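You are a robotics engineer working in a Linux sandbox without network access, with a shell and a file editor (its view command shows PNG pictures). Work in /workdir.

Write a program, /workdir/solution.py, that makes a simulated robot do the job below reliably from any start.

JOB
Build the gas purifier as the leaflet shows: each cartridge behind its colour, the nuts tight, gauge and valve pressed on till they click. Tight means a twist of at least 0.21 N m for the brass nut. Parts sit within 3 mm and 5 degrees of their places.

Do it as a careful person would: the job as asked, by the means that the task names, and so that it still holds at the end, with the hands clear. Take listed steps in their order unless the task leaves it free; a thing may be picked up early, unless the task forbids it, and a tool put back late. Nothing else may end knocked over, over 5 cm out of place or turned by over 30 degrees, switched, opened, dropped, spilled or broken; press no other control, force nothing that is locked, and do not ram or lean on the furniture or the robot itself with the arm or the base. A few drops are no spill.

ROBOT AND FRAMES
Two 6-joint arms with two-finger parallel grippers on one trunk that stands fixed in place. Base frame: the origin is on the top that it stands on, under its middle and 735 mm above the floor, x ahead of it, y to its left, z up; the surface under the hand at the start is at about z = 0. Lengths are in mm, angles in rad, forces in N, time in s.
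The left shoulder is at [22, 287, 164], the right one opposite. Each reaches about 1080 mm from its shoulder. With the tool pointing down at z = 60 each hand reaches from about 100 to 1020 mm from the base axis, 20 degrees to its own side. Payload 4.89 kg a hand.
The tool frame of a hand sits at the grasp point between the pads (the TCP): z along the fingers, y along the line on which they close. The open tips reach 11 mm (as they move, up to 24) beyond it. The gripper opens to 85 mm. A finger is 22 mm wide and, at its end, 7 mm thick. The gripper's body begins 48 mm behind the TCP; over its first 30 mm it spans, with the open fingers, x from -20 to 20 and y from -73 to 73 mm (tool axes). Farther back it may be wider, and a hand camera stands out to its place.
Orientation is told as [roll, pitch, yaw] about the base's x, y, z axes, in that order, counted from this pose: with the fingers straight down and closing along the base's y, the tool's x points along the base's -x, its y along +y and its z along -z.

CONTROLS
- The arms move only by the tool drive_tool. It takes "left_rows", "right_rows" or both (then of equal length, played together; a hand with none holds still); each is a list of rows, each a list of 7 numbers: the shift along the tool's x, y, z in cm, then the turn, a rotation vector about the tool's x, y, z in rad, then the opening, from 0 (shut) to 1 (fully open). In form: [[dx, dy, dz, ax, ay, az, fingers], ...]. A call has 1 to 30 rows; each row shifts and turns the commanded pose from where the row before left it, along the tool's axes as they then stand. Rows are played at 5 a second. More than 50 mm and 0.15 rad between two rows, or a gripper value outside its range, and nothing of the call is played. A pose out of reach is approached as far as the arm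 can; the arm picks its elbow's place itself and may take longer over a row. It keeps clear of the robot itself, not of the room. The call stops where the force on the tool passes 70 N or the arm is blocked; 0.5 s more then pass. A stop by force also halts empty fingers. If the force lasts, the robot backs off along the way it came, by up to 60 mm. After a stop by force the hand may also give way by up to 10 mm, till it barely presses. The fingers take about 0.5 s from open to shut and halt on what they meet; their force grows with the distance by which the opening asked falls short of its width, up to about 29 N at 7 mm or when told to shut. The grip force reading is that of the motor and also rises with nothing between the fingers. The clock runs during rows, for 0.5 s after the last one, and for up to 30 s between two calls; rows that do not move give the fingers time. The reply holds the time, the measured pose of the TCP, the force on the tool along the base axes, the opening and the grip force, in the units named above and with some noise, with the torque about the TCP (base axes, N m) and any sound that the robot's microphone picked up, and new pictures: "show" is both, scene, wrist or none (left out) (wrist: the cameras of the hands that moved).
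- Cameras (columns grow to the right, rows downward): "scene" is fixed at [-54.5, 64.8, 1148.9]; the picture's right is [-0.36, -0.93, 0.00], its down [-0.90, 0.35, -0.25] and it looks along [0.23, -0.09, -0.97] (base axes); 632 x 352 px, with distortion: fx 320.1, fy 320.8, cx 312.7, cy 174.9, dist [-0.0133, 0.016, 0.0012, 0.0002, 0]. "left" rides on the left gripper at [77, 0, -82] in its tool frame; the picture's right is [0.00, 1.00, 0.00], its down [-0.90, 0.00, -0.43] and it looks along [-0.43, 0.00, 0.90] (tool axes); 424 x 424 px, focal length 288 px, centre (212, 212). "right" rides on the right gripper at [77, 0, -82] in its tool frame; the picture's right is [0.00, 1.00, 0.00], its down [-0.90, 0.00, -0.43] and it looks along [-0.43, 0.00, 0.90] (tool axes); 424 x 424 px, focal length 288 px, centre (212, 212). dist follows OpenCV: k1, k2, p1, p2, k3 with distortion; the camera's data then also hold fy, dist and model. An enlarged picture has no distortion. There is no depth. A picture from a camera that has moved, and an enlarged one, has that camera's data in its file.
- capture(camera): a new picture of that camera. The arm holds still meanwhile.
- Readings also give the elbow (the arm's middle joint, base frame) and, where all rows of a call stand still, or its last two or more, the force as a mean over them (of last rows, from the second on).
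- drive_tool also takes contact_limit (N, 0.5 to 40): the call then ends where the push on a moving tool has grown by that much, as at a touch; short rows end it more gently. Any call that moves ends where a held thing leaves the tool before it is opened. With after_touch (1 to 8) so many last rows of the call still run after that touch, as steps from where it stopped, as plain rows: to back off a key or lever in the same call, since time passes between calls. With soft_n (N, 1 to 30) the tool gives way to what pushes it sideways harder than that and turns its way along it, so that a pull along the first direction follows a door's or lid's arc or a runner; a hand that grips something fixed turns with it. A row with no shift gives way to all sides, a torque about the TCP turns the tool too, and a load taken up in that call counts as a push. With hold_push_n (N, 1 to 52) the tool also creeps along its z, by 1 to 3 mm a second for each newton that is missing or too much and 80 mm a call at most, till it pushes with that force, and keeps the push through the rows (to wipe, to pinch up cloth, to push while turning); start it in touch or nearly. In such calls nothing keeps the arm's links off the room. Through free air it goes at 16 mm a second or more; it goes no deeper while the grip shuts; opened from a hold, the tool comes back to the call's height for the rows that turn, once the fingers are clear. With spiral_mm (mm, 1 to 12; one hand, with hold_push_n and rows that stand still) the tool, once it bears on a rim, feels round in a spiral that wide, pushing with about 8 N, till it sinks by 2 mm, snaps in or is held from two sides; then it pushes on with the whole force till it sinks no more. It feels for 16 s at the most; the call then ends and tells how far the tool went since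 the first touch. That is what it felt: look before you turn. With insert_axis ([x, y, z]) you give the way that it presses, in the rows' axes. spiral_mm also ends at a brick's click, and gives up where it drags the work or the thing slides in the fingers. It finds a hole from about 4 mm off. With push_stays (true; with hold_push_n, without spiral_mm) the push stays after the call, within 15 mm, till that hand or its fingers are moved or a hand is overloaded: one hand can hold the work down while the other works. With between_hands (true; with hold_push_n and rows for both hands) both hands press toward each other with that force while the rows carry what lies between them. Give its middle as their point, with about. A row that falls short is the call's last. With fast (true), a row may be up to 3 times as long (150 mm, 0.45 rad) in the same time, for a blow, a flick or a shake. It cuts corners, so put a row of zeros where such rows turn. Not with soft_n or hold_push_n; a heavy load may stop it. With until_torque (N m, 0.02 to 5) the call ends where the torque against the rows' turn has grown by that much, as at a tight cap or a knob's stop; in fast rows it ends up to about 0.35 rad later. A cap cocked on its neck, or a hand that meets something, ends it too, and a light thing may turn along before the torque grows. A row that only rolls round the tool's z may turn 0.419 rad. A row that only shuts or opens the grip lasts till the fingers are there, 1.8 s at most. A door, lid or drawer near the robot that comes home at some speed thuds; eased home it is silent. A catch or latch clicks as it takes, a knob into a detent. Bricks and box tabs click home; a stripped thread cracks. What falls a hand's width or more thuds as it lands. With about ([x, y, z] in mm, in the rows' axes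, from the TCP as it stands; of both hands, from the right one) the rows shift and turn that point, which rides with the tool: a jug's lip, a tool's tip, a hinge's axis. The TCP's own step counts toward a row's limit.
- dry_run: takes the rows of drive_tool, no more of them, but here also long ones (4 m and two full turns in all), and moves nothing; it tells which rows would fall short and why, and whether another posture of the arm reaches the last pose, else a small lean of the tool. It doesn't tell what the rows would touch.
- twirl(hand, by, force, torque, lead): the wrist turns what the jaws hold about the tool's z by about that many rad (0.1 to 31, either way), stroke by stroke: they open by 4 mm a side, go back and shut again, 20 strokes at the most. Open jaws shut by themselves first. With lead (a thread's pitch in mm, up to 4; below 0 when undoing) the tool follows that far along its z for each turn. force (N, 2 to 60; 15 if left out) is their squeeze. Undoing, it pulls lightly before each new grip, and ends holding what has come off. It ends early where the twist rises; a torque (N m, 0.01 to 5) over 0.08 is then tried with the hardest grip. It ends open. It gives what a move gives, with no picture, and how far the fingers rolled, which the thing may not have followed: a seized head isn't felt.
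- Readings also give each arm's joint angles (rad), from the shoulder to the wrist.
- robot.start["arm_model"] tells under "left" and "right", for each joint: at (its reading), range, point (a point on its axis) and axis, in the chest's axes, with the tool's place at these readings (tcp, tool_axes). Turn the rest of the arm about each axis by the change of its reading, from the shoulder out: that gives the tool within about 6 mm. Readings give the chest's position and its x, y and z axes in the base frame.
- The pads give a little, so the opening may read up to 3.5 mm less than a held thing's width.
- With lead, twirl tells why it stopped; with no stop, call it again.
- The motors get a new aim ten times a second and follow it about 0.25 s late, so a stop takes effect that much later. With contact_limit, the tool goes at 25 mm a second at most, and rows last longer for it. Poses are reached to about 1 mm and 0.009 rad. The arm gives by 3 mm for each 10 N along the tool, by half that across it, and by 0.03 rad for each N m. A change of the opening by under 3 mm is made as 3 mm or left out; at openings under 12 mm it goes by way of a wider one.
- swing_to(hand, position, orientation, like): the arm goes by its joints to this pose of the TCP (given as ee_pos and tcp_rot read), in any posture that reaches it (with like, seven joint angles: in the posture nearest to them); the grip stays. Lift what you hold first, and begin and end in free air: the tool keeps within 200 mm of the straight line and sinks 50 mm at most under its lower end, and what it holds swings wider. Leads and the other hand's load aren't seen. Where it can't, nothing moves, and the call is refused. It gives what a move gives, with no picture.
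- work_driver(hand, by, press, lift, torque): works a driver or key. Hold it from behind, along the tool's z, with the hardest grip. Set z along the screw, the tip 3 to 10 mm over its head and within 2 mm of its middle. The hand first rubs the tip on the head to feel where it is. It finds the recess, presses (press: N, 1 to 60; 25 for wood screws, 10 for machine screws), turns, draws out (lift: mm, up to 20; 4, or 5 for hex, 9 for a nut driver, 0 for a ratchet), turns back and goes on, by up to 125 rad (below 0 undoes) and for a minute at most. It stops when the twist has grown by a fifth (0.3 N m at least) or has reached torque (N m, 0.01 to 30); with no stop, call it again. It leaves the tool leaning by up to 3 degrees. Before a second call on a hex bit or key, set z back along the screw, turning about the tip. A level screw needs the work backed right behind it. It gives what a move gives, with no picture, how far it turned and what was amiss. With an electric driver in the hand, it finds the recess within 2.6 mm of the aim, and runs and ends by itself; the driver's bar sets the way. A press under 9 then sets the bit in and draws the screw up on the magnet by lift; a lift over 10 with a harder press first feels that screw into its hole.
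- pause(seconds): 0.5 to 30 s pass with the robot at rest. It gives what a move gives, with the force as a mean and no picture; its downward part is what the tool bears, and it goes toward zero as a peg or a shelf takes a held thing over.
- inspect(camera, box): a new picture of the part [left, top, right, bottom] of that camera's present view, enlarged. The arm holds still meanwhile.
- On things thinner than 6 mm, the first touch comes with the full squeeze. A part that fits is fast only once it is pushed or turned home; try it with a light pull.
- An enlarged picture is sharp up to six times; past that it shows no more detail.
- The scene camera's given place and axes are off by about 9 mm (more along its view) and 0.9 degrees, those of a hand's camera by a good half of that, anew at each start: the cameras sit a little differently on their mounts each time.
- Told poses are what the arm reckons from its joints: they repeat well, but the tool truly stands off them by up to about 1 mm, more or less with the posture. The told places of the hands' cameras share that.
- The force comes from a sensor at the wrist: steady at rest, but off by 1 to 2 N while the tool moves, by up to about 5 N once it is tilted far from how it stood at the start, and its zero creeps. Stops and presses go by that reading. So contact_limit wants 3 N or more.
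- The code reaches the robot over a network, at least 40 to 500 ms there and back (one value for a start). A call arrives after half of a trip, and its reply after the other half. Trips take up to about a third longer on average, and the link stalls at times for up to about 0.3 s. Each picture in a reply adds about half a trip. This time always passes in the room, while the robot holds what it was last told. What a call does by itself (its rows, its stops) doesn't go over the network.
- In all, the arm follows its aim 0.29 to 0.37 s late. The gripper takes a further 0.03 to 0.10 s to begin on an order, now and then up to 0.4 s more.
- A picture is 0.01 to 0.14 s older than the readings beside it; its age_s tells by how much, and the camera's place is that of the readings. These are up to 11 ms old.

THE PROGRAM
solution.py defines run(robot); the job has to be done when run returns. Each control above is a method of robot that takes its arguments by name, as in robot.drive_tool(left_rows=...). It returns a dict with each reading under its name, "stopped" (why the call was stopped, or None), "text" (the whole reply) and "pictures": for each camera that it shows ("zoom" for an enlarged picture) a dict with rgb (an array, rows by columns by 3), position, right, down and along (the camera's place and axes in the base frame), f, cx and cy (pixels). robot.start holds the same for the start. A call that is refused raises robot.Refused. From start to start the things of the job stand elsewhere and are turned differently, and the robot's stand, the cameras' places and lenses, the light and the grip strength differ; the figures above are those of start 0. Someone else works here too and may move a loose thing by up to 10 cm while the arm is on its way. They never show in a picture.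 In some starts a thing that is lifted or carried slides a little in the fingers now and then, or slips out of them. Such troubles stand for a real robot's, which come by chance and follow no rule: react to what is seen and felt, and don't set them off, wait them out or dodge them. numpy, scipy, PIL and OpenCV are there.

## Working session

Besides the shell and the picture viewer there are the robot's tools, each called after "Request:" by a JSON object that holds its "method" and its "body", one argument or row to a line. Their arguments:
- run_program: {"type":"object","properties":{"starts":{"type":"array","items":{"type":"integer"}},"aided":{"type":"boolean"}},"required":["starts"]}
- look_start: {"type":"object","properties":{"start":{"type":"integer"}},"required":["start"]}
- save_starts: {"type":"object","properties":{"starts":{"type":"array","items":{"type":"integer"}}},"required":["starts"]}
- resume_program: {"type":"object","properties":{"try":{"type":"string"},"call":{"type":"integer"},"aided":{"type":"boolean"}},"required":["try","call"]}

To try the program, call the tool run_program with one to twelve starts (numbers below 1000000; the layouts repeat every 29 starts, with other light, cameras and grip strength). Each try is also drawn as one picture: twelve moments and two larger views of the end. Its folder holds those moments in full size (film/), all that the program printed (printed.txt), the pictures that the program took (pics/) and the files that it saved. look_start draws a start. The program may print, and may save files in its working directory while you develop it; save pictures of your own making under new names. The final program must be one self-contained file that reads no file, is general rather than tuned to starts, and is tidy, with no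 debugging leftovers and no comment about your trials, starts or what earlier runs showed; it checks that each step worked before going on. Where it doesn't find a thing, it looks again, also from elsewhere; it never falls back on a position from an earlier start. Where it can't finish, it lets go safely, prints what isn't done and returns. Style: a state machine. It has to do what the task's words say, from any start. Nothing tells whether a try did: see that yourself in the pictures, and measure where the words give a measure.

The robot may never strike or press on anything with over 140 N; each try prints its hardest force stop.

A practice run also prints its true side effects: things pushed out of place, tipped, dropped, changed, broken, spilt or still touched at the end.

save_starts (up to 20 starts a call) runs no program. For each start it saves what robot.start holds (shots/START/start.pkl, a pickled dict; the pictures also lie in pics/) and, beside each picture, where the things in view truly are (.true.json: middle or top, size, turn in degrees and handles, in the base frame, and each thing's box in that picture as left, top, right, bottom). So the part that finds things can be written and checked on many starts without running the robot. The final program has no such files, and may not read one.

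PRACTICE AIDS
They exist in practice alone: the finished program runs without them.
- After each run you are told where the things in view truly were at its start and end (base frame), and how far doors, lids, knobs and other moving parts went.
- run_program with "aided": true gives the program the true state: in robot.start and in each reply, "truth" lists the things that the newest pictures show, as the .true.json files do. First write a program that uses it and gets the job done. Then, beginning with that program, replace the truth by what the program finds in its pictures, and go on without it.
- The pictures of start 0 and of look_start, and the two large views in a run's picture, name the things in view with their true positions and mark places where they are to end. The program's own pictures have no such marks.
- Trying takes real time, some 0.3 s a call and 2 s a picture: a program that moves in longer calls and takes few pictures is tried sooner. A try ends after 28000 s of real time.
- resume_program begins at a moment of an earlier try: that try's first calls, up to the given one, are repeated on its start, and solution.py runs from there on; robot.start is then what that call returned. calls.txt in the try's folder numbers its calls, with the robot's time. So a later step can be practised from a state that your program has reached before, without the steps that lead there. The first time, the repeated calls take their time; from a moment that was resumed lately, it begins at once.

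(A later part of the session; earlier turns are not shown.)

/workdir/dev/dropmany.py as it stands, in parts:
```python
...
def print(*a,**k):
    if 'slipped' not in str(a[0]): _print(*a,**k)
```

```bash
cd /workdir && md5sum solution.py && ls runs | tail -15 && ls runs/050_start446 && cat runs/050_start446/printed.txt && wc -l runs/050_start446/calls.txt
```

```text
78d0b9e5b7177cca86bc267bb6f15260  solution.py
049_start434
049_start435
049_start436
049_start437
049_start438
049_start439
050_start440
050_start441
050_start442
050_start443
050_start444
050_start445
050_start446
050_start447
050_start448
calls.txt
film
film.png
pics
printed.txt
solution.py
carry: the sleeve slipped out of the fingers
grasp: the sleeve slipped out of the fingers
grasp: the brass nut slipped out of the fingers
grasp: the brass nut slipped out of the fingers
Not done: brass nut, relief valve, gauge.
587 runs/050_start446/calls.txt
```

View /workdir/runs/050_start446/film.png

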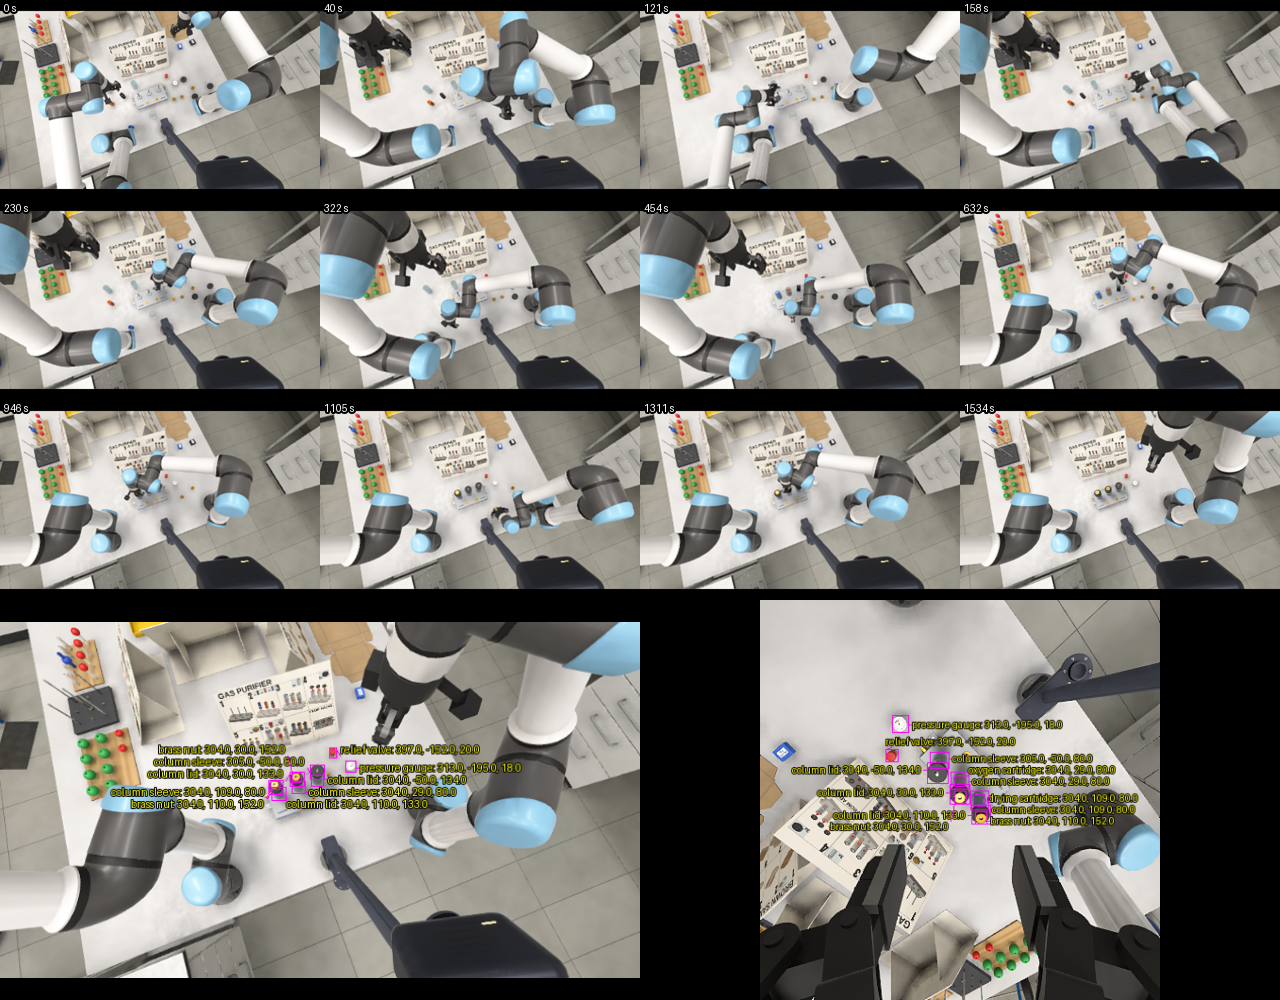

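```bash
cd /workdir && tail -130 runs/050_start446/calls.txt | cut -c1-220; ls runs/050_start446/pics | tail -60
```

```text
458 1057.2 s drive_tool
459 1057.6 s capture
460 1059.7 s drive_tool
461 1060.1 s inspect
462 1065.7 s drive_tool
463 1066.0 s inspect
464 1079.4 s drive_tool
465 1084.0 s drive_tool
466 1084.3 s capture
467 1086.3 s drive_tool
468 1086.6 s inspect
469 1088.4 s drive_tool
470 1091.4 s drive_tool
471 1092.6 s drive_tool
472 1093.7 s drive_tool
473 1095.3 s drive_tool
474 1095.7 s inspect
475 1097.5 s drive_tool
476 1102.5 s drive_tool
477 1102.8 s inspect
478 1105.2 s drive_tool
479 1110.0 s drive_tool
480 1111.3 s drive_tool
481 1113.1 s drive_tool
482 1115.6 s drive_tool
483 1122.6 s drive_tool
484 1126.2 s drive_tool
485 1126.5 s capture
486 1128.4 s drive_tool
487 1128.7 s inspect
488 1130.5 s drive_tool
489 1133.7 s drive_tool
490 1134.9 s drive_tool
491 1136.9 s drive_tool
492 1137.3 s inspect
493 1139.3 s drive_tool
494 1140.9 s drive_tool
495 1142.2 s drive_tool
496 1144.3 s drive_tool
497 1144.6 s capture
498 1148.0 s drive_tool
499 1148.4 s capture
500 1156.0 s drive_tool
501 1156.4 s capture
502 1160.9 s drive_tool
503 1161.3 s capture
504 1167.5 s drive_tool
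505 1167.9 s capture
506 1173.2 s drive_tool
507 1173.5 s capture
508 1179.2 s drive_tool
509 1179.5 s capture
510 1188.4 s drive_tool
511 1192.0 s drive_tool
512 1192.3 s capture
513 1201.2 s drive_tool
514 1207.9 s drive_tool
515 1208.3 s inspect
516 1211.3 s drive_tool
517 1211.7 s inspect
518 1226.2 s drive_tool
519 1226.5 s inspect
520 1244.0 s drive_tool
521 1247.9 s drive_tool
522 1248.2 s capture
523 1250.2 s drive_tool
524 1250.5 s inspect
525 1258.4 s drive_tool
526 1259.6 s drive_tool
527 1260.7 s drive_tool
528 1261.9 s drive_tool
529 1264.7 s drive_tool
530 1265.8 s drive_tool
531 1267.2 s drive_tool
532 1267.5 s inspect
533 1269.2 s drive_tool
534 1271.6 s drive_tool
535 1271.9 s inspect
536 1274.1 s drive_tool
537 1279.0 s drive_tool
538 1280.4 s drive_tool
539 1281.9 s drive_tool
540 1283.2 s drive_tool
541 1285.0 s drive_tool
542 1285.3 s capture
543 1287.3 s drive_tool
544 1287.7 s inspect
545 1294.2 s drive_tool
546 1295.4 s drive_tool
547 1296.7 s drive_tool
548 1297.8 s drive_tool
549 1300.6 s drive_tool
550 1301.8 s drive_tool
551 1303.4 s drive_tool
552 1303.8 s inspect
553 1305.5 s drive_tool
554 1308.7 s drive_tool
555 1309.0 s inspect
556 1311.4 s drive_tool
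557 1312.6 s drive_tool
558 1313.8 s drive_tool
559 1316.0 s drive_tool
560 1316.4 s inspect
561 1320.1 s drive_tool
562 1323.5 s drive_tool
563 1324.7 s drive_tool
564 1325.8 s drive_tool
565 1327.1 s drive_tool
566 1328.3 s drive_tool
567 1329.4 s drive_tool
568 1346.1 s twirl
569 1347.3 s drive_tool
570 1348.4 s drive_tool
571 1349.7 s drive_tool
572 1350.8 s drive_tool
573 1411.3 s twirl
574 1412.4 s drive_tool
575 1413.6 s drive_tool
576 1414.8 s drive_tool
577 1416.0 s drive_tool
578 1476.8 s twirl
579 1477.9 s drive_tool
580 1479.1 s drive_tool
581 1480.3 s drive_tool
582 1512.9 s twirl
583 1514.2 s drive_tool
584 1515.8 s drive_tool
585 1516.2 s inspect
586 1519.9 s drive_tool
587 1534.0 s drive_tool
509_zoom.json
509_zoom.png
511_zoom.json
511_zoom.png
514_right.json
514_right.png
516_zoom.json
516_zoom.png
522_zoom.json
522_zoom.png
525_zoom.json
525_zoom.png
534_right.json
534_right.png
536_zoom.json
536_zoom.png
541_zoom.json
541_zoom.png
546_right.json
546_right.png
548_right.json
548_right.png
550_right.json
550_right.png
552_right.json
552_right.png
555_right.json
555_right.png
557_right.json
557_right.png
559_right.json
559_right.png
562_right.json
562_right.png
565_zoom.json
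565_zoom.png
567_zoom.json
567_zoom.png
569_zoom.json
569_zoom.png
573_right.json
573_right.png
575_zoom.json
575_zoom.png
583_zoom.json
583_zoom.png
586_zoom.json
586_zoom.png
593_right.json
593_right.png
595_zoom.json
595_zoom.png
603_zoom.json
603_zoom.png
606_zoom.json
606_zoom.png
612_zoom.json
612_zoom.png
639_zoom.json
639_zoom.png
```

```bash
cd /workdir && cat src/h_job.py
```

```text
# ---------------------------------------------------------------- the job

FIRST_LOOKS = ((-0.1, 0.0), (-0.6, 0.0), (-0.6, 0.5))
OVERVIEWS = {"right": ((0.0, -0.55), (0.0, -0.1), (0.6, -0.1), (0.6, -0.6), (1.15, -0.6), (1.15, -0.2), (-0.6, -0.6)),
             "left": ((0.5, -0.6), (0.5, -0.1), (0.0, -0.1), (0.0, -0.55), (-0.7, -0.6))}
OUTWARD_LOOKS = list(product((-0.35, -0.7, -1.05), (-0.2,), (0.0, -0.35, -0.6)))
CALIBRATION_VIEWS = 8
CLOSE_RANGE, CALIBRATION_RANGE, SEARCH_RANGE, FAR_RANGE = (190.0, 300.0), (250.0, 370.0), (260.0, 420.0), (400.0, 900.0)
MOST_SEARCHES, MOST_PLANS, MOST_TROUBLES, MOST_HOISTS, MOST_RESTARTS = 28, 60, 25, 3, 2
FEEL_BEYOND, LIGHT_PULL, PRESS_FORCES = 14.0, 4.0, (24.0, 32.0, 40.0)
THREAD_PITCH, THREAD_START, TIGHT_TORQUE = 1.25, 151.5, 0.3
STARTING_PUSH, STARTING_TURN = 6.0, 2.0
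SEAT_TOLERANCE, MOST_SWING = 2.5, 0.06


class State(Enum):
    SURVEY = auto()
    CALIBRATE = auto()
    START_OVER = auto()
    CHOOSE = auto()
    SEARCH = auto()
    SCAN = auto()
    EXAMINE = auto()
    APPROACH = auto()
    GRASP = auto()
    CARRY = auto()
    SET_DOWN = auto()
    ALIGN = auto()
    LOWER = auto()
    THREAD = auto()
    TIGHTEN = auto()
    PRESS = auto()
    RELEASE = auto()
    VERIFY = auto()
    LIFT_LEAFLET = auto()
    LOOK_ROUND = auto()
    RETURN_LEAFLET = auto()
    RECOVER = auto()
    WITHDRAW = auto()
    DONE = auto()


class Job:
    """The state machine: each state is a method of its name that gives the next state."""

    def __init__(self, robot):
        self.cell = Cell(robot, robot.start)
        self.steps, self.restarts_left = None, MOST_RESTARTS
        self.plan, self.thorough, self.plans_made, self.troubles = None, False, 0, 0
        self.shunned, self.views = [], []
        self.searched, self.guesses, self.dismissed = [], [], []
        self.searches_left = MOST_SEARCHES
        self.grip, self.fastened = None, False
        self.hoist, self.hoists_left = None, MOST_HOISTS

    def run(self):
        state = State.SURVEY
        while state is not State.DONE:
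            try:
                state = getattr(self, state.name.lower())()
            except SETBACKS as trouble:
                print(f"{state.name.lower()}: {trouble}")
                self.troubles += 1
                if self.plan and state is not State.CARRY:
                    self.shun(self.plan.pick if state in (State.APPROACH, State.GRASP) else self.plan.place)
                state = State.RECOVER if self.troubles < MOST_TROUBLES + 5 else State.WITHDRAW

    # -- getting to know the cell

    def survey(self):
        """Looks over the table from high up. The arms turn only after a first look for tall things."""
        cell, self.views = self.cell, []
        for arm in cell.arms.values():
            inward = next((angle for angle in arm.joints[0] - np.arange(0, 1, 0.05)
                           if arm.clearance(high_pose(angle))[0] > 0), arm.joints[0])
            for lean, sway in FIRST_LOOKS:
                if arm.route(high_pose(inward, lean, sway)) is not None:
                    arm.travel(high_pose(inward, lean, sway))
                    self.views.append(cell.look(arm))
            cell.park(arm)
        self.take_stock(TALL_PARTS)
        for hand, poses in OVERVIEWS.items():
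            for pose in poses + cell.random.normal(0, 0.15 * min(self.troubles, 1), np.shape(poses)):
                if cell.reach(cell.arms[hand], high_pose(*pose)):
                    self.views.append(cell.look(cell.arms[hand]))
            self.take_stock(TALL_PARTS if hand == "right" else ALL_PARTS)
        if cell.manifold is None:
            raise Trouble("the manifold is not to be seen")
        cell.floor = 0.0
        cell.widen_work_area([part.middle for part in cell.loose] + list(cell.manifold.envelope().corners()))
        cell.map_bare_table(self.views)
        return State.CHOOSE

    def take_stock(self, kinds):
        """Finds the manifold, the leaflets and these kinds of part in the views so far."""
        cell = self.cell
        values, share = max(map(spot_manifold, self.views), key=lambda spotted: spotted[1], default=(None, 0.0))
        if share > 0.5:
            cell.manifold = Manifold(values)
            for view in self.views:
                cell.manifold.add_view(view)
            cell.manifold.calibrate(cell.arms)
            for view in self.views:
                view.refresh()
        cell.boards = find_boards(raised_points(self.views), [cell.manifold.envelope()] if cell.manifold else [])
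        cell.loose = sight_parts(self.views, kinds, [], cell.fixed())

    def calibrate(self):
        """Measures the manifold and both cameras from close views, and reads the colour labels."""
        cell, manifold = self.cell, self.cell.manifold
        middle, front = manifold.point([-20, 0, 55]), -heading(manifold.yaw)
        for arm in cell.arms.values():
            views = []
            for _ in range(CALIBRATION_VIEWS):
                if cell.go_to_see(arm, middle, CALIBRATION_RANGE, views):
                    views.append(cell.look(arm, manifold.envelope().corners()))
                    manifold.add_view(views[-1])
        manifold.calibrate(cell.arms)
        for hand in ("right", "right", "left", "left", "right"):
            arm, views = cell.arms[hand], [view for view, _ in manifold.views]
            if manifold.read_labels(cell.loose) is None and cell.go_to_see(arm, middle, SEARCH_RANGE, views, front):
                manifold.add_view(cell.look(arm, manifold.envelope().corners()))
        colours = manifold.read_labels(cell.loose)
        manifold.views.clear()
        if colours is None:
            self.troubles += MOST_TROUBLES // 3
            raise Trouble("the colour labels cannot be read")
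        self.steps = [[Seat(CARTRIDGES[colour], rod) for colour, rod in zip(colours, RODS)],
                      *([Seat(kind, rod) for rod in RODS] for kind in (SLEEVE, LID, NUT)),
                      [Seat(VALVE, RELIEF_PORT), Seat(GAUGE, GAUGE_PORT)]]
        return State.CHOOSE

    def start_over(self):
        """With nothing fitted yet and no way on, forgets all that was seen, for a new survey from other places."""
        self.restarts_left -= 1
        self.troubles += 1
        for arm in self.cell.arms.values():
            self.cell.park(arm)
        self.cell, self.steps = Cell(self.cell.robot, self.cell.readings), None
        self.shunned, self.searched, self.dismissed, self.searches_left = [], [], [], MOST_SEARCHES
        return State.SURVEY

    def search(self):
        """Looks for the missing parts from one more place."""
        cell, target = self.cell, self.search_target()
        self.searched.append(target)
        self.searches_left -= 1
        view = self.look_at(target, SEARCH_RANGE, self.views)
        dismissed, grid = self.passed_over(), WIDE_GRID if len(self.searched) > 4 else WORK_GRID
        self.guesses = cell.sight_missing([view], dismissed, grid, GOOD_LIKENESS) if view else []
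        if self.views and not self.guesses and len(self.searched) > 1:
            self.guesses = cell.sight_missing(self.views, dismissed, grid, FAINT_LIKENESS)
        return State.EXAMINE if self.guesses else State.CHOOSE

    def scan(self):
        """Looks from three sides whether a missing part is on the block or leans against it."""
        cell, views, middle = self.cell, [], self.cell.manifold.point([-25, 0, BLOCK_TOP])
        self.searched.append(middle)
        for _ in range(3):
            self.look_at(middle, SEARCH_RANGE, views)
        self.views += views
        others = cell.standing_boards() + cell.fitted + cell.loose + self.passed_over()
        self.guesses = [guess for kind in dict.fromkeys(cell.missing() if views else ())
                        for guess in sight_perched(views, kind, cell.manifold, others)]
        return State.EXAMINE if self.guesses else State.CHOOSE

    def passed_over(self):
        """The likenesses that lately proved to be no part."""
        return [guess for guess, search in self.dismissed if search > len(self.searched) - 8]

    def examine(self):
        """Looks closely, from two or three sides, whether a likeness is the missing part and how it rests."""
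        cell, guess, views, part = self.cell, self.guesses.pop(0), [], None
        extent = Post(guess.middle, np.hypot(guess.kind.radius, guess.kind.height / 2), guess.corners()[:, 2].max())
        others = cell.fixed() + cell.loose
        self.dismissed.append((guess, len(self.searched)))
        with cell.supposing(None, guess):
            while not part and len(views) < 3 and self.look_at(guess.middle, CLOSE_RANGE, views, extent.corners()):
                part = identify(views, guess, others) if guess.on_table and len(views) > 1 else None
        if not part and len(views) > 1 and cell.manifold.envelope().distance(guess.middle) < extent.radius + 25:
            part = identify_perched(views, guess, others)
        if part:
            self.dismissed.pop()
            cell.add_found(part)
            self.guesses = [guess for guess in self.guesses if guess.kind in cell.missing()]
        return State.EXAMINE if self.guesses else State.CHOOSE

    def search_target(self):
        """Where a lost part was last seen, or else the nearest place that has been seen least."""
        cell = self.cell
        if cell.lost and len(self.searched) < 2:
            return at_height(cell.lost[-1].middle, 25.0)
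        spots = WIDE_GRID[25::8, ::8] + 25 * UP
        seen = np.zeros(spots.shape[:2])
        for view in self.views:
            sharpness = np.minimum(400 / np.linalg.norm(spots - view.place, axis=-1), 1.0) ** 2
            seen += sharpness * view.sample(view.without(cell.fixed() + cell.loose), view.project(spots))
        centre = cell.lost[-1].middle if cell.lost else cell.manifold.point([0, 0, 0])
        cost = seen + np.linalg.norm(spots - centre, axis=-1) / 200
        for target in self.searched:
            cost += 3 * (np.linalg.norm(spots - target, axis=-1) < 90)
        bases = [Post(arm.kinematics.foot, 80.0, 100.0) for arm in cell.arms.values()]
        cost[np.min([thing.distance(spots) for thing in cell.fixed() + cell.loose + MAST + bases], 0) < 12] = np.inf
        return spots[np.unravel_index(cost.argmin(), cost.shape)]

    def look_at(self, target, distances, views, points=None):
        """Adds to the views one of the target from a new side, and gives it; None if neither hand gets a sight."""
        for span, arm in product((distances, FAR_RANGE), self.cell.free_arms()):
            if self.cell.go_to_see(arm, target, span, views):
                views.append(self.cell.look(arm, points))
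                return views[-1]
        return None

    # -- deciding

    def choose(self):
        """Finds what is missing first; then plans the next move of the leaflet's first open step."""
        cell, self.plan = self.cell, None
        leaflet_dropped = any(arm.hoist and not arm.grips_card() for arm in cell.arms.values())
        if leaflet_dropped or self.troubles >= MOST_TROUBLES or self.plans_made >= MOST_PLANS:
            return State.WITHDRAW
        if cell.missing() and self.searches_left > 0:
            return State.SCAN if len(self.searched) % 10 == 2 else State.SEARCH
        may_start_over = self.restarts_left > 0 and not cell.fitted
        if self.steps is None:
            return State.START_OVER if cell.missing() and may_start_over else State.CALIBRATE
        if not cell.missing():
            self.searched, self.dismissed, self.views, self.searches_left = [], [], [], MOST_SEARCHES
        seats = next(filter(None, ([seat for seat in step if not seat.done] for step in self.steps)), [])
        self.plan, self.thorough = Planner(cell, self.shunned).next_plan(seats), False
        if self.plan is None or self.plan.room < FAIR_ROOM:
            plan = Planner(cell, self.shunned, thorough=True).next_plan(seats)
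            if plan and (self.plan is None or plan.room > self.plan.room):
                self.plan, self.thorough = plan, True
        self.plans_made += 1
        if self.plan:
            return State.APPROACH
        if self.hoist and self.hoist.arm.hoist:
            return State.RETURN_LEAFLET
        self.hoist = plan_hoist(cell, self.shunned, seats) if seats and self.hoists_left else None
        if self.hoist:
            return State.LIFT_LEAFLET
        return State.START_OVER if may_start_over else State.WITHDRAW

    # -- taking a part

    def approach(self):
        """Goes over the part, and looks from two heights whether it and its neighbours are still there."""
        cell, plan, arm = self.cell, self.plan, self.plan.arm
        taken = max(either_end(plan.part), key=lambda part: part.axis @ plan.pick.axes @ plan.hold.axis)
        plan.part.foot, plan.part.axis = taken.foot, taken.axis
        cell.park(cell.arms[OTHER[arm.name]], plan.parking)
        arm.set_opening(plan.pick.opening)
        arm.travel(plan.pick.far_joints(arm))
        known, view = len(cell.loose), cell.look(arm)
        cell.recheck(view)
        if len(cell.loose) == known and self.follow_part(view, 16):
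            arm.go(plan.pick.backed(plan.pick.clear), plan.pick.axes)
            if self.follow_part(cell.look(arm, plan.part.corners()), 6):
                return State.GRASP
            arm.go(plan.pick.backed(plan.pick.far))
        if len(cell.loose) < known:
            self.views, self.searches_left = [], self.searches_left + 2
        return State.CHOOSE

    def follow_part(self, view, within):
        """Moves the grasp to where the view shows the part; False if a new plan is needed."""
        cell, plan, part = self.cell, self.plan, self.plan.part
        found = measure_resting(view, part, cell.fixed() + cell.loose, within)
        if found is None:
            self.shun(plan.pick)
            cell.lose(part)
            if sum(flat_distance(position, plan.pick.position) < 25 for _, position, _ in self.shunned) > 4:
                cell.look_alikes.append(part)
            return False
        before, part.foot, part.axis = part.axis, found.foot, found.axis
        axes = turn_between(before * [1, 1, 0], part.axis * [1, 1, 0]) @ plan.pick.axes
        same_rest = before @ part.axis > 0.3 and abs(before[2] - part.axis[2]) < 0.05
        pick = Planner(cell, [], self.thorough).pick_anew(plan, axes) if same_rest else None
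        if pick is None or pick.room < min(plan.pick.room - 2, FAIR_ROOM):
            return False
        plan.pick = pick
        return True

    def shun(self, stance):
        self.shunned.append((self.plan.arm.name, stance.position, stance.axes))

    def grasp(self):
        """Takes the part and lifts it."""
        plan = self.plan
        self.take(plan.part, plan.pick, plan.pick.position)
        self.cell.loose.remove(plan.part)
        plan.arm.go(plan.pick.backed(plan.pick.far))
        return State.CARRY

    def take(self, part, stance, position):
        """Comes down round the part, shuts the fingers, and notes how it shows between them."""
        arm, self.fastened = self.plan.arm, False
        arm.settle(position + stance.clear * stance.way, stance.axes)
        if arm.feel(-stance.way, stance.clear, 0.0, 3.0) and np.linalg.norm(arm.position - position) > 2:
            raise Trouble(f"the hand met something on its way to the {part.kind.name}")
        arm.settle(position, stance.axes)
        hold = part.into(arm.position, arm.axes)
        arm.set_opening(0)
        if not arm.grips(part.kind):
            raise Trouble(f"the fingers did not shut on the {part.kind.name}")
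        arm.held = Part(hold.kind, hold.foot * [1, 0, 1], unit(hold.axis * [1, 0, 1]))
        self.grip = Grip(self.cell.look(arm, arm.carried().corners()), arm.held)

    def check_grip(self):
        """Looks whether the part has moved between the pads; False if that cannot be told."""
        arm = self.plan.arm
        seen = self.grip.measure(self.cell.look(arm, self.grip.held.out_of(arm.position, arm.axes).corners()))
        arm.held = seen or arm.held
        return seen is not None

    def carry(self):
        """Takes the part over its place. One that has shifted too much to be fitted is taken back."""
        plan, arm = self.plan, self.plan.arm
        arm.travel(plan.place.far_joints(arm))
        seen = self.check_grip()
        if not seen:
            self.shun(plan.place)
        if plan.seat and not (seen and np.linalg.norm(arm.held.axis - plan.hold.axis) < MOST_SWING):
            raise Trouble(f"the {plan.part.kind.name} has shifted in the fingers")
        return State.ALIGN if plan.seat else State.SET_DOWN

    # -- putting a part in its place

    def set_down(self):
        """Lowers the part until the table bears it, and lets go."""
        arm, place, outcome = self.plan.arm, self.plan.place, self.plan.outcome
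        axes = turn_between(place.axes @ arm.held.axis, outcome.axis) @ place.axes
        arm.go(outcome.foot - axes @ arm.held.foot + 30 * place.way, axes)
        if not arm.feel(-place.way, 30.0, FEEL_BEYOND):
            raise Trouble(f"the {outcome.kind.name} did not come to rest on the table")
        self.cell.loose.append(Part.resting(outcome.kind, arm.carried().middle, outcome.axis).settled())
        self.let_go(place)
        return State.CHOOSE

    def let_go(self, stance):
        arm = self.plan.arm
        arm.held = None
        arm.set_opening(stance.opening)
        self.draw_back(stance)

    def draw_back(self, stance):
        arm = self.plan.arm
        arm.go(arm.position + max((stance.backed(stance.far) - arm.position) @ stance.way, 0.0) * stance.way)

    def seat_point(self, height):
        return self.cell.manifold.point([*self.plan.seat.spot, height], self.plan.arm.name)

    def align(self):
        """Holds the part upright just over its rod or port."""
        plan, arm = self.plan, self.plan.arm
        axes = turn_between(plan.place.axes @ arm.held.axis, UP) @ plan.place.axes
        entry = self.seat_point(self.cell.manifold.pins[plan.seat.spot].top + 4)
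        arm.settle(entry - axes @ arm.held.foot, axes, arm.held.foot)
        return State.LOWER

    def lower(self):
        """Lowers the part until it bears; where that is on an edge, feels round for the way in."""
        arm, kind = self.plan.arm, self.plan.seat.kind
        deepest, highest = {NUT: (NUT.seat, THREAD_START + 1.8), GAUGE: (GAUGE.seat, PORT_TOP - 5),
                            VALVE: (VALVE.seat, PORT_TOP - 5)}.get(kind, (kind.seat, kind.seat + SEAT_TOLERANCE))
        for spiral in (3.0, 5.0, None):
            if not arm.feel(-UP, arm.carried().foot[2] - deepest, FEEL_BEYOND):
                break
            self.check_grip()
            if min(arm.carried().foot[2], self.grip.held.out_of(arm.position, arm.axes).foot[2]) < highest:
                return {NUT: State.THREAD, GAUGE: State.PRESS, VALVE: State.PRESS}.get(kind, State.RELEASE)
            if spiral:
                arm.push(9.0, spiral_mm=spiral, insert_axis=(-UP @ arm.axes).tolist())
                arm.go(arm.position + 2 * UP)
                highest = max(highest, kind.seat + 2 * SEAT_TOLERANCE)
        raise Trouble(f"the {kind.name} does not go down on its place")

    def thread(self):
        """Starts the nut under a light push, and keeps hold of it until a light pull shows that it has caught."""
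        arm = self.plan.arm
        for _ in range(2):
            arm.push(STARTING_PUSH)
            ahead = arm.free_roll(STARTING_TURN)
            back = arm.free_roll(ahead - STARTING_TURN)
            for angle in filter(None, (back, ahead - back)):
                arm.roll(angle, hold_push_n=STARTING_PUSH)
            if self.holds_fast():
                return State.TIGHTEN
        raise Trouble("the nut does not catch the thread")

    def tighten(self):
        """Screws the nut down, setting the hand back on the rod's line between calls."""
        arm, hold = self.plan.arm, self.plan.hold
        height, arm.held = THREAD_START - 0.4, None
        for turns in (0.5, 2.5, 2.5, 1.5, 1.5, 1.5, 1.5):
            reply = self.cell.call("twirl", hand=arm.name, by=2 * np.pi * turns, lead=THREAD_PITCH,
                                   torque=TIGHT_TORQUE)
            arm.asked_opening = arm.opening
            self.fastened = "torque asked" in (reply["stopped"] or "")
            if self.fastened:
                return State.RELEASE
            if "nothing" in (reply["stopped"] or ""):
                break
            height = max(height - abs(reply["fingers rolled"]) / (2 * np.pi) * THREAD_PITCH, NUT.seat + 1)
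            arm.settle(self.seat_point(height + hold.foot[2]), turn_between(arm.axes[:, 2], -UP) @ arm.axes)
        raise Trouble("the nut does not come tight")

    def press(self):
        """Presses the gauge or valve on until it clicks, and tries it with a light pull."""
        arm = self.plan.arm
        for force in PRESS_FORCES:
            clicked = "snap" in arm.push(force)["text"]
            home = arm.carried().foot[2] < arm.held.kind.seat + SEAT_TOLERANCE
            self.fastened = (clicked or home) and self.holds_fast()
            if self.fastened:
                return State.RELEASE
        raise Trouble(f"the {arm.held.kind.name} does not click on")

    def holds_fast(self):
        """Whether the part in the hand stands a light pull."""
        arm = self.plan.arm
        for _ in range(14):
            arm.go(arm.position + 1.0 * UP)
            if arm.reading("force")[2] < -LIGHT_PULL:
                arm.go(arm.position - 1.5 * UP)
                return True
        return False

    def release(self):
        self.let_go(self.plan.place)
        return State.VERIFY

    def verify(self):
        """Checks in pictures that the part sits on its place. One that sits high or loose is taken again."""
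        cell, plan, arm, kind = self.cell, self.plan, self.plan.arm, self.plan.seat.kind
        part, seen, self.views = Part(kind, self.seat_point(kind.seat), UP), None, []
        with cell.supposing(None, Part(kind, part.at(8.0), UP)):
            for again in range(3):
                if again and not cell.go_to_see(arm, part.at(kind.height), CLOSE_RANGE, self.views):
                    break
                self.views.append(cell.look(arm, part.corners()))
                seen = measure_seated(self.views[-1], part, cell.loose[:-1] + cell.standing_boards()) or seen
                if seen and abs(seen.foot[2] - part.foot[2]) < SEAT_TOLERANCE:
                    break
            if seen:
                arm.travel(plan.place.far_joints(arm))
        if seen is None:
            cell.lose(Part.resting(kind, part.foot, UP))
            return State.CHOOSE
        rise = seen.foot[2] - part.foot[2]
        if rise < SEAT_TOLERANCE + 1.5 if self.fastened else rise < SEAT_TOLERANCE and kind not in FASTENERS:
            plan.seat.done = True
            cell.fitted.append(part)
            self.searches_left += 2
            return State.CHOOSE
        self.troubles += 1
        if self.troubles >= MOST_TROUBLES:
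            return State.WITHDRAW
        self.take(seen, plan.place, plan.place.position + rise * UP)
        return State.LOWER

    # -- a leaflet in the way

    def lift_leaflet(self):
        """Takes the leaflet by its top edge and holds it up, out of the other arm's way."""
        arm, pinch = self.hoist.arm, self.hoist.pinch
        self.hoists_left -= 1
        self.cell.park(self.cell.arms[OTHER[arm.name]], self.hoist.parking)
        arm.set_opening(pinch.opening)
        arm.travel(pinch.far_joints(arm))
        if not arm.feel(-pinch.way, pinch.far, 0.0, 3.0):
            arm.set_opening(0)
        if not arm.grips_card():
            self.let_leaflet_go()
            raise Trouble("the fingers did not shut on the leaflet")
        arm.hoist = self.hoist
        arm.go(pinch.position + OFF_TABLE * UP)
        arm.go(*arm.kinematics.forward(self.hoist.lifted))
        arm.travel_by(self.hoist.legs)
        return State.LOOK_ROUND

    def look_round(self):
        """The arm that the leaflet hemmed in looks over its own side of the table for other leaflets."""
        cell, arm = self.cell, self.cell.free_arms()[0]
        points = raised_points([cell.look(arm) for pose in OUTWARD_LOOKS if cell.reach(arm, high_pose(*pose))])
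        cell.boards += find_boards(points, cell.standing_boards() + [cell.manifold.envelope()])
        return State.CHOOSE

    def return_leaflet(self):
        """Takes the leaflet back by the way it came, and stands it where it was."""
        arm, pinch = self.hoist.arm, self.hoist.pinch
        self.cell.park(self.cell.arms[OTHER[arm.name]], self.hoist.parking)
        self.cell.park(arm)
        arm.travel_by(self.hoist.legs_back)
        arm.settle(pinch.position + OFF_TABLE * UP, pinch.axes)
        arm.feel(-UP, OFF_TABLE, FEEL_BEYOND)
        self.let_leaflet_go()
        return State.CHOOSE

    def let_leaflet_go(self):
        arm, pinch = self.hoist.arm, self.hoist.pinch
        arm.hoist = None
        arm.set_opening(pinch.opening)
        arm.go(pinch.backed(pinch.far))

    # -- setbacks and the end

    def recover(self):
        """Backs the hand away. A part still in it goes back on the table; any other is sought anew."""
        cell, plan = self.cell, self.plan
        if plan is None:
            return State.CHOOSE if cell.surroundings else State.SURVEY
        arm, kind = plan.arm, plan.part.kind
        gaps = [flat_distance(stance.position, arm.position) for stance in (plan.pick, plan.place)]
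        stance = (plan.pick, plan.place)[int(np.argmin(gaps))] if min(gaps) < 60 else None
        taken = plan.part not in cell.loose and kind in cell.missing()
        on_seat = taken and plan.seat and gaps[1] < 25
        if arm.held and arm.grips(kind):
            if stance:
                self.draw_back(stance)
            self.plan = Planner(cell, self.shunned).put_back(plan)
            return State.CARRY if self.plan else State.WITHDRAW
        if on_seat:
            return State.RELEASE
        if taken:
            cell.lose(Part.resting(kind, arm.position, UP))
            self.views, self.searches_left = [], self.searches_left + 2
        arm.held = None
        arm.set_opening(plan.pick.opening)
        if stance:
            self.draw_back(stance)
        return State.CHOOSE

    def withdraw(self):
        """Leaves the hands empty and high over the work, and tells what is not done."""
        for arm in sorted(self.cell.arms.values(), key=lambda arm: arm.hoist is not None):
            try:
                if arm.hoist and arm.grips_card():
                    self.return_leaflet()
                if arm.held:
                    arm.feel(-UP, arm.carried().corners()[:, 2].min(), FEEL_BEYOND)
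                    arm.held = None
                    arm.set_opening(arm.opening + AMPLE_SLACK)
                self.cell.park(arm)
            except SETBACKS as trouble:
                print(trouble)
        left = [seat.kind.name for step in self.steps for seat in step if not seat.done] if self.steps else ["all"]
        if len(self.cell.free_arms()) < len(HANDS):
            left.append("putting the leaflet back")
        print(f"Not done: {', '.join(left)}." if left else "The purifier is built.")
        return State.DONE


def run(robot):
    Job(robot).run()
```

```bash
cd /workdir && cat dev/replay.py | head -40; python3 - <<'E'
import glob,cv2,numpy as np,os
fs=sorted(glob.glob('runs/050_start446/pics/*.png'))
fs=[f for f in fs if 500<=int(os.path.basename(f)[:3])<=576]
ims=[]
for f in fs:
    im=cv2.resize(cv2.imread(f),(300,300)); cv2.putText(im,os.path.basename(f)[:-4],(4,16),0,0.55,(0,0,255),2); ims.append(im)
while len(ims)%6: ims.append(np.zeros_like(ims[0]))
cv2.imwrite('/tmp/m446.png',np.vstack([np.hstack(ims[i:i+6]) for i in range(0,len(ims),6)]))
print(len(fs))
E
```

```text
exec(open('dev/rl.py').read())
from PIL import Image
def pics(run):
    out=[]
    for f in sorted(glob.glob(f'runs/{run}/pics/*.json')):
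        n=int(os.path.basename(f)[:3])
        if n==0: continue
        p=json.load(open(f));p['rgb']=np.array(Image.open(f[:-4]+'png').convert('RGB'));p['call']=n;p['name']=os.path.basename(f)[4:-5];out.append(p)
    return out
def pose_cell(c,p,hand):
    ax=Rotation.from_matrix(np.array([p['right'],p['down'],p['along']]).T).as_matrix()@CAMERA_AXES.T
    pos=np.array(p['position'])-ax@CAMERA_PLACE
    q=c.arms[hand].kinematics.inverse(pos,ax)
    setq(c,hand,q);return q
def pview(c,p,hand):
    other=c.arms[OTHER[hand]];setq(c,other.name,parked(other.joints[0]))
    pose_cell(c,p,hand);arm=c.arms[hand];v=View(p,arm,c.robot_balls(arm));v.pic=p;return v
24
```

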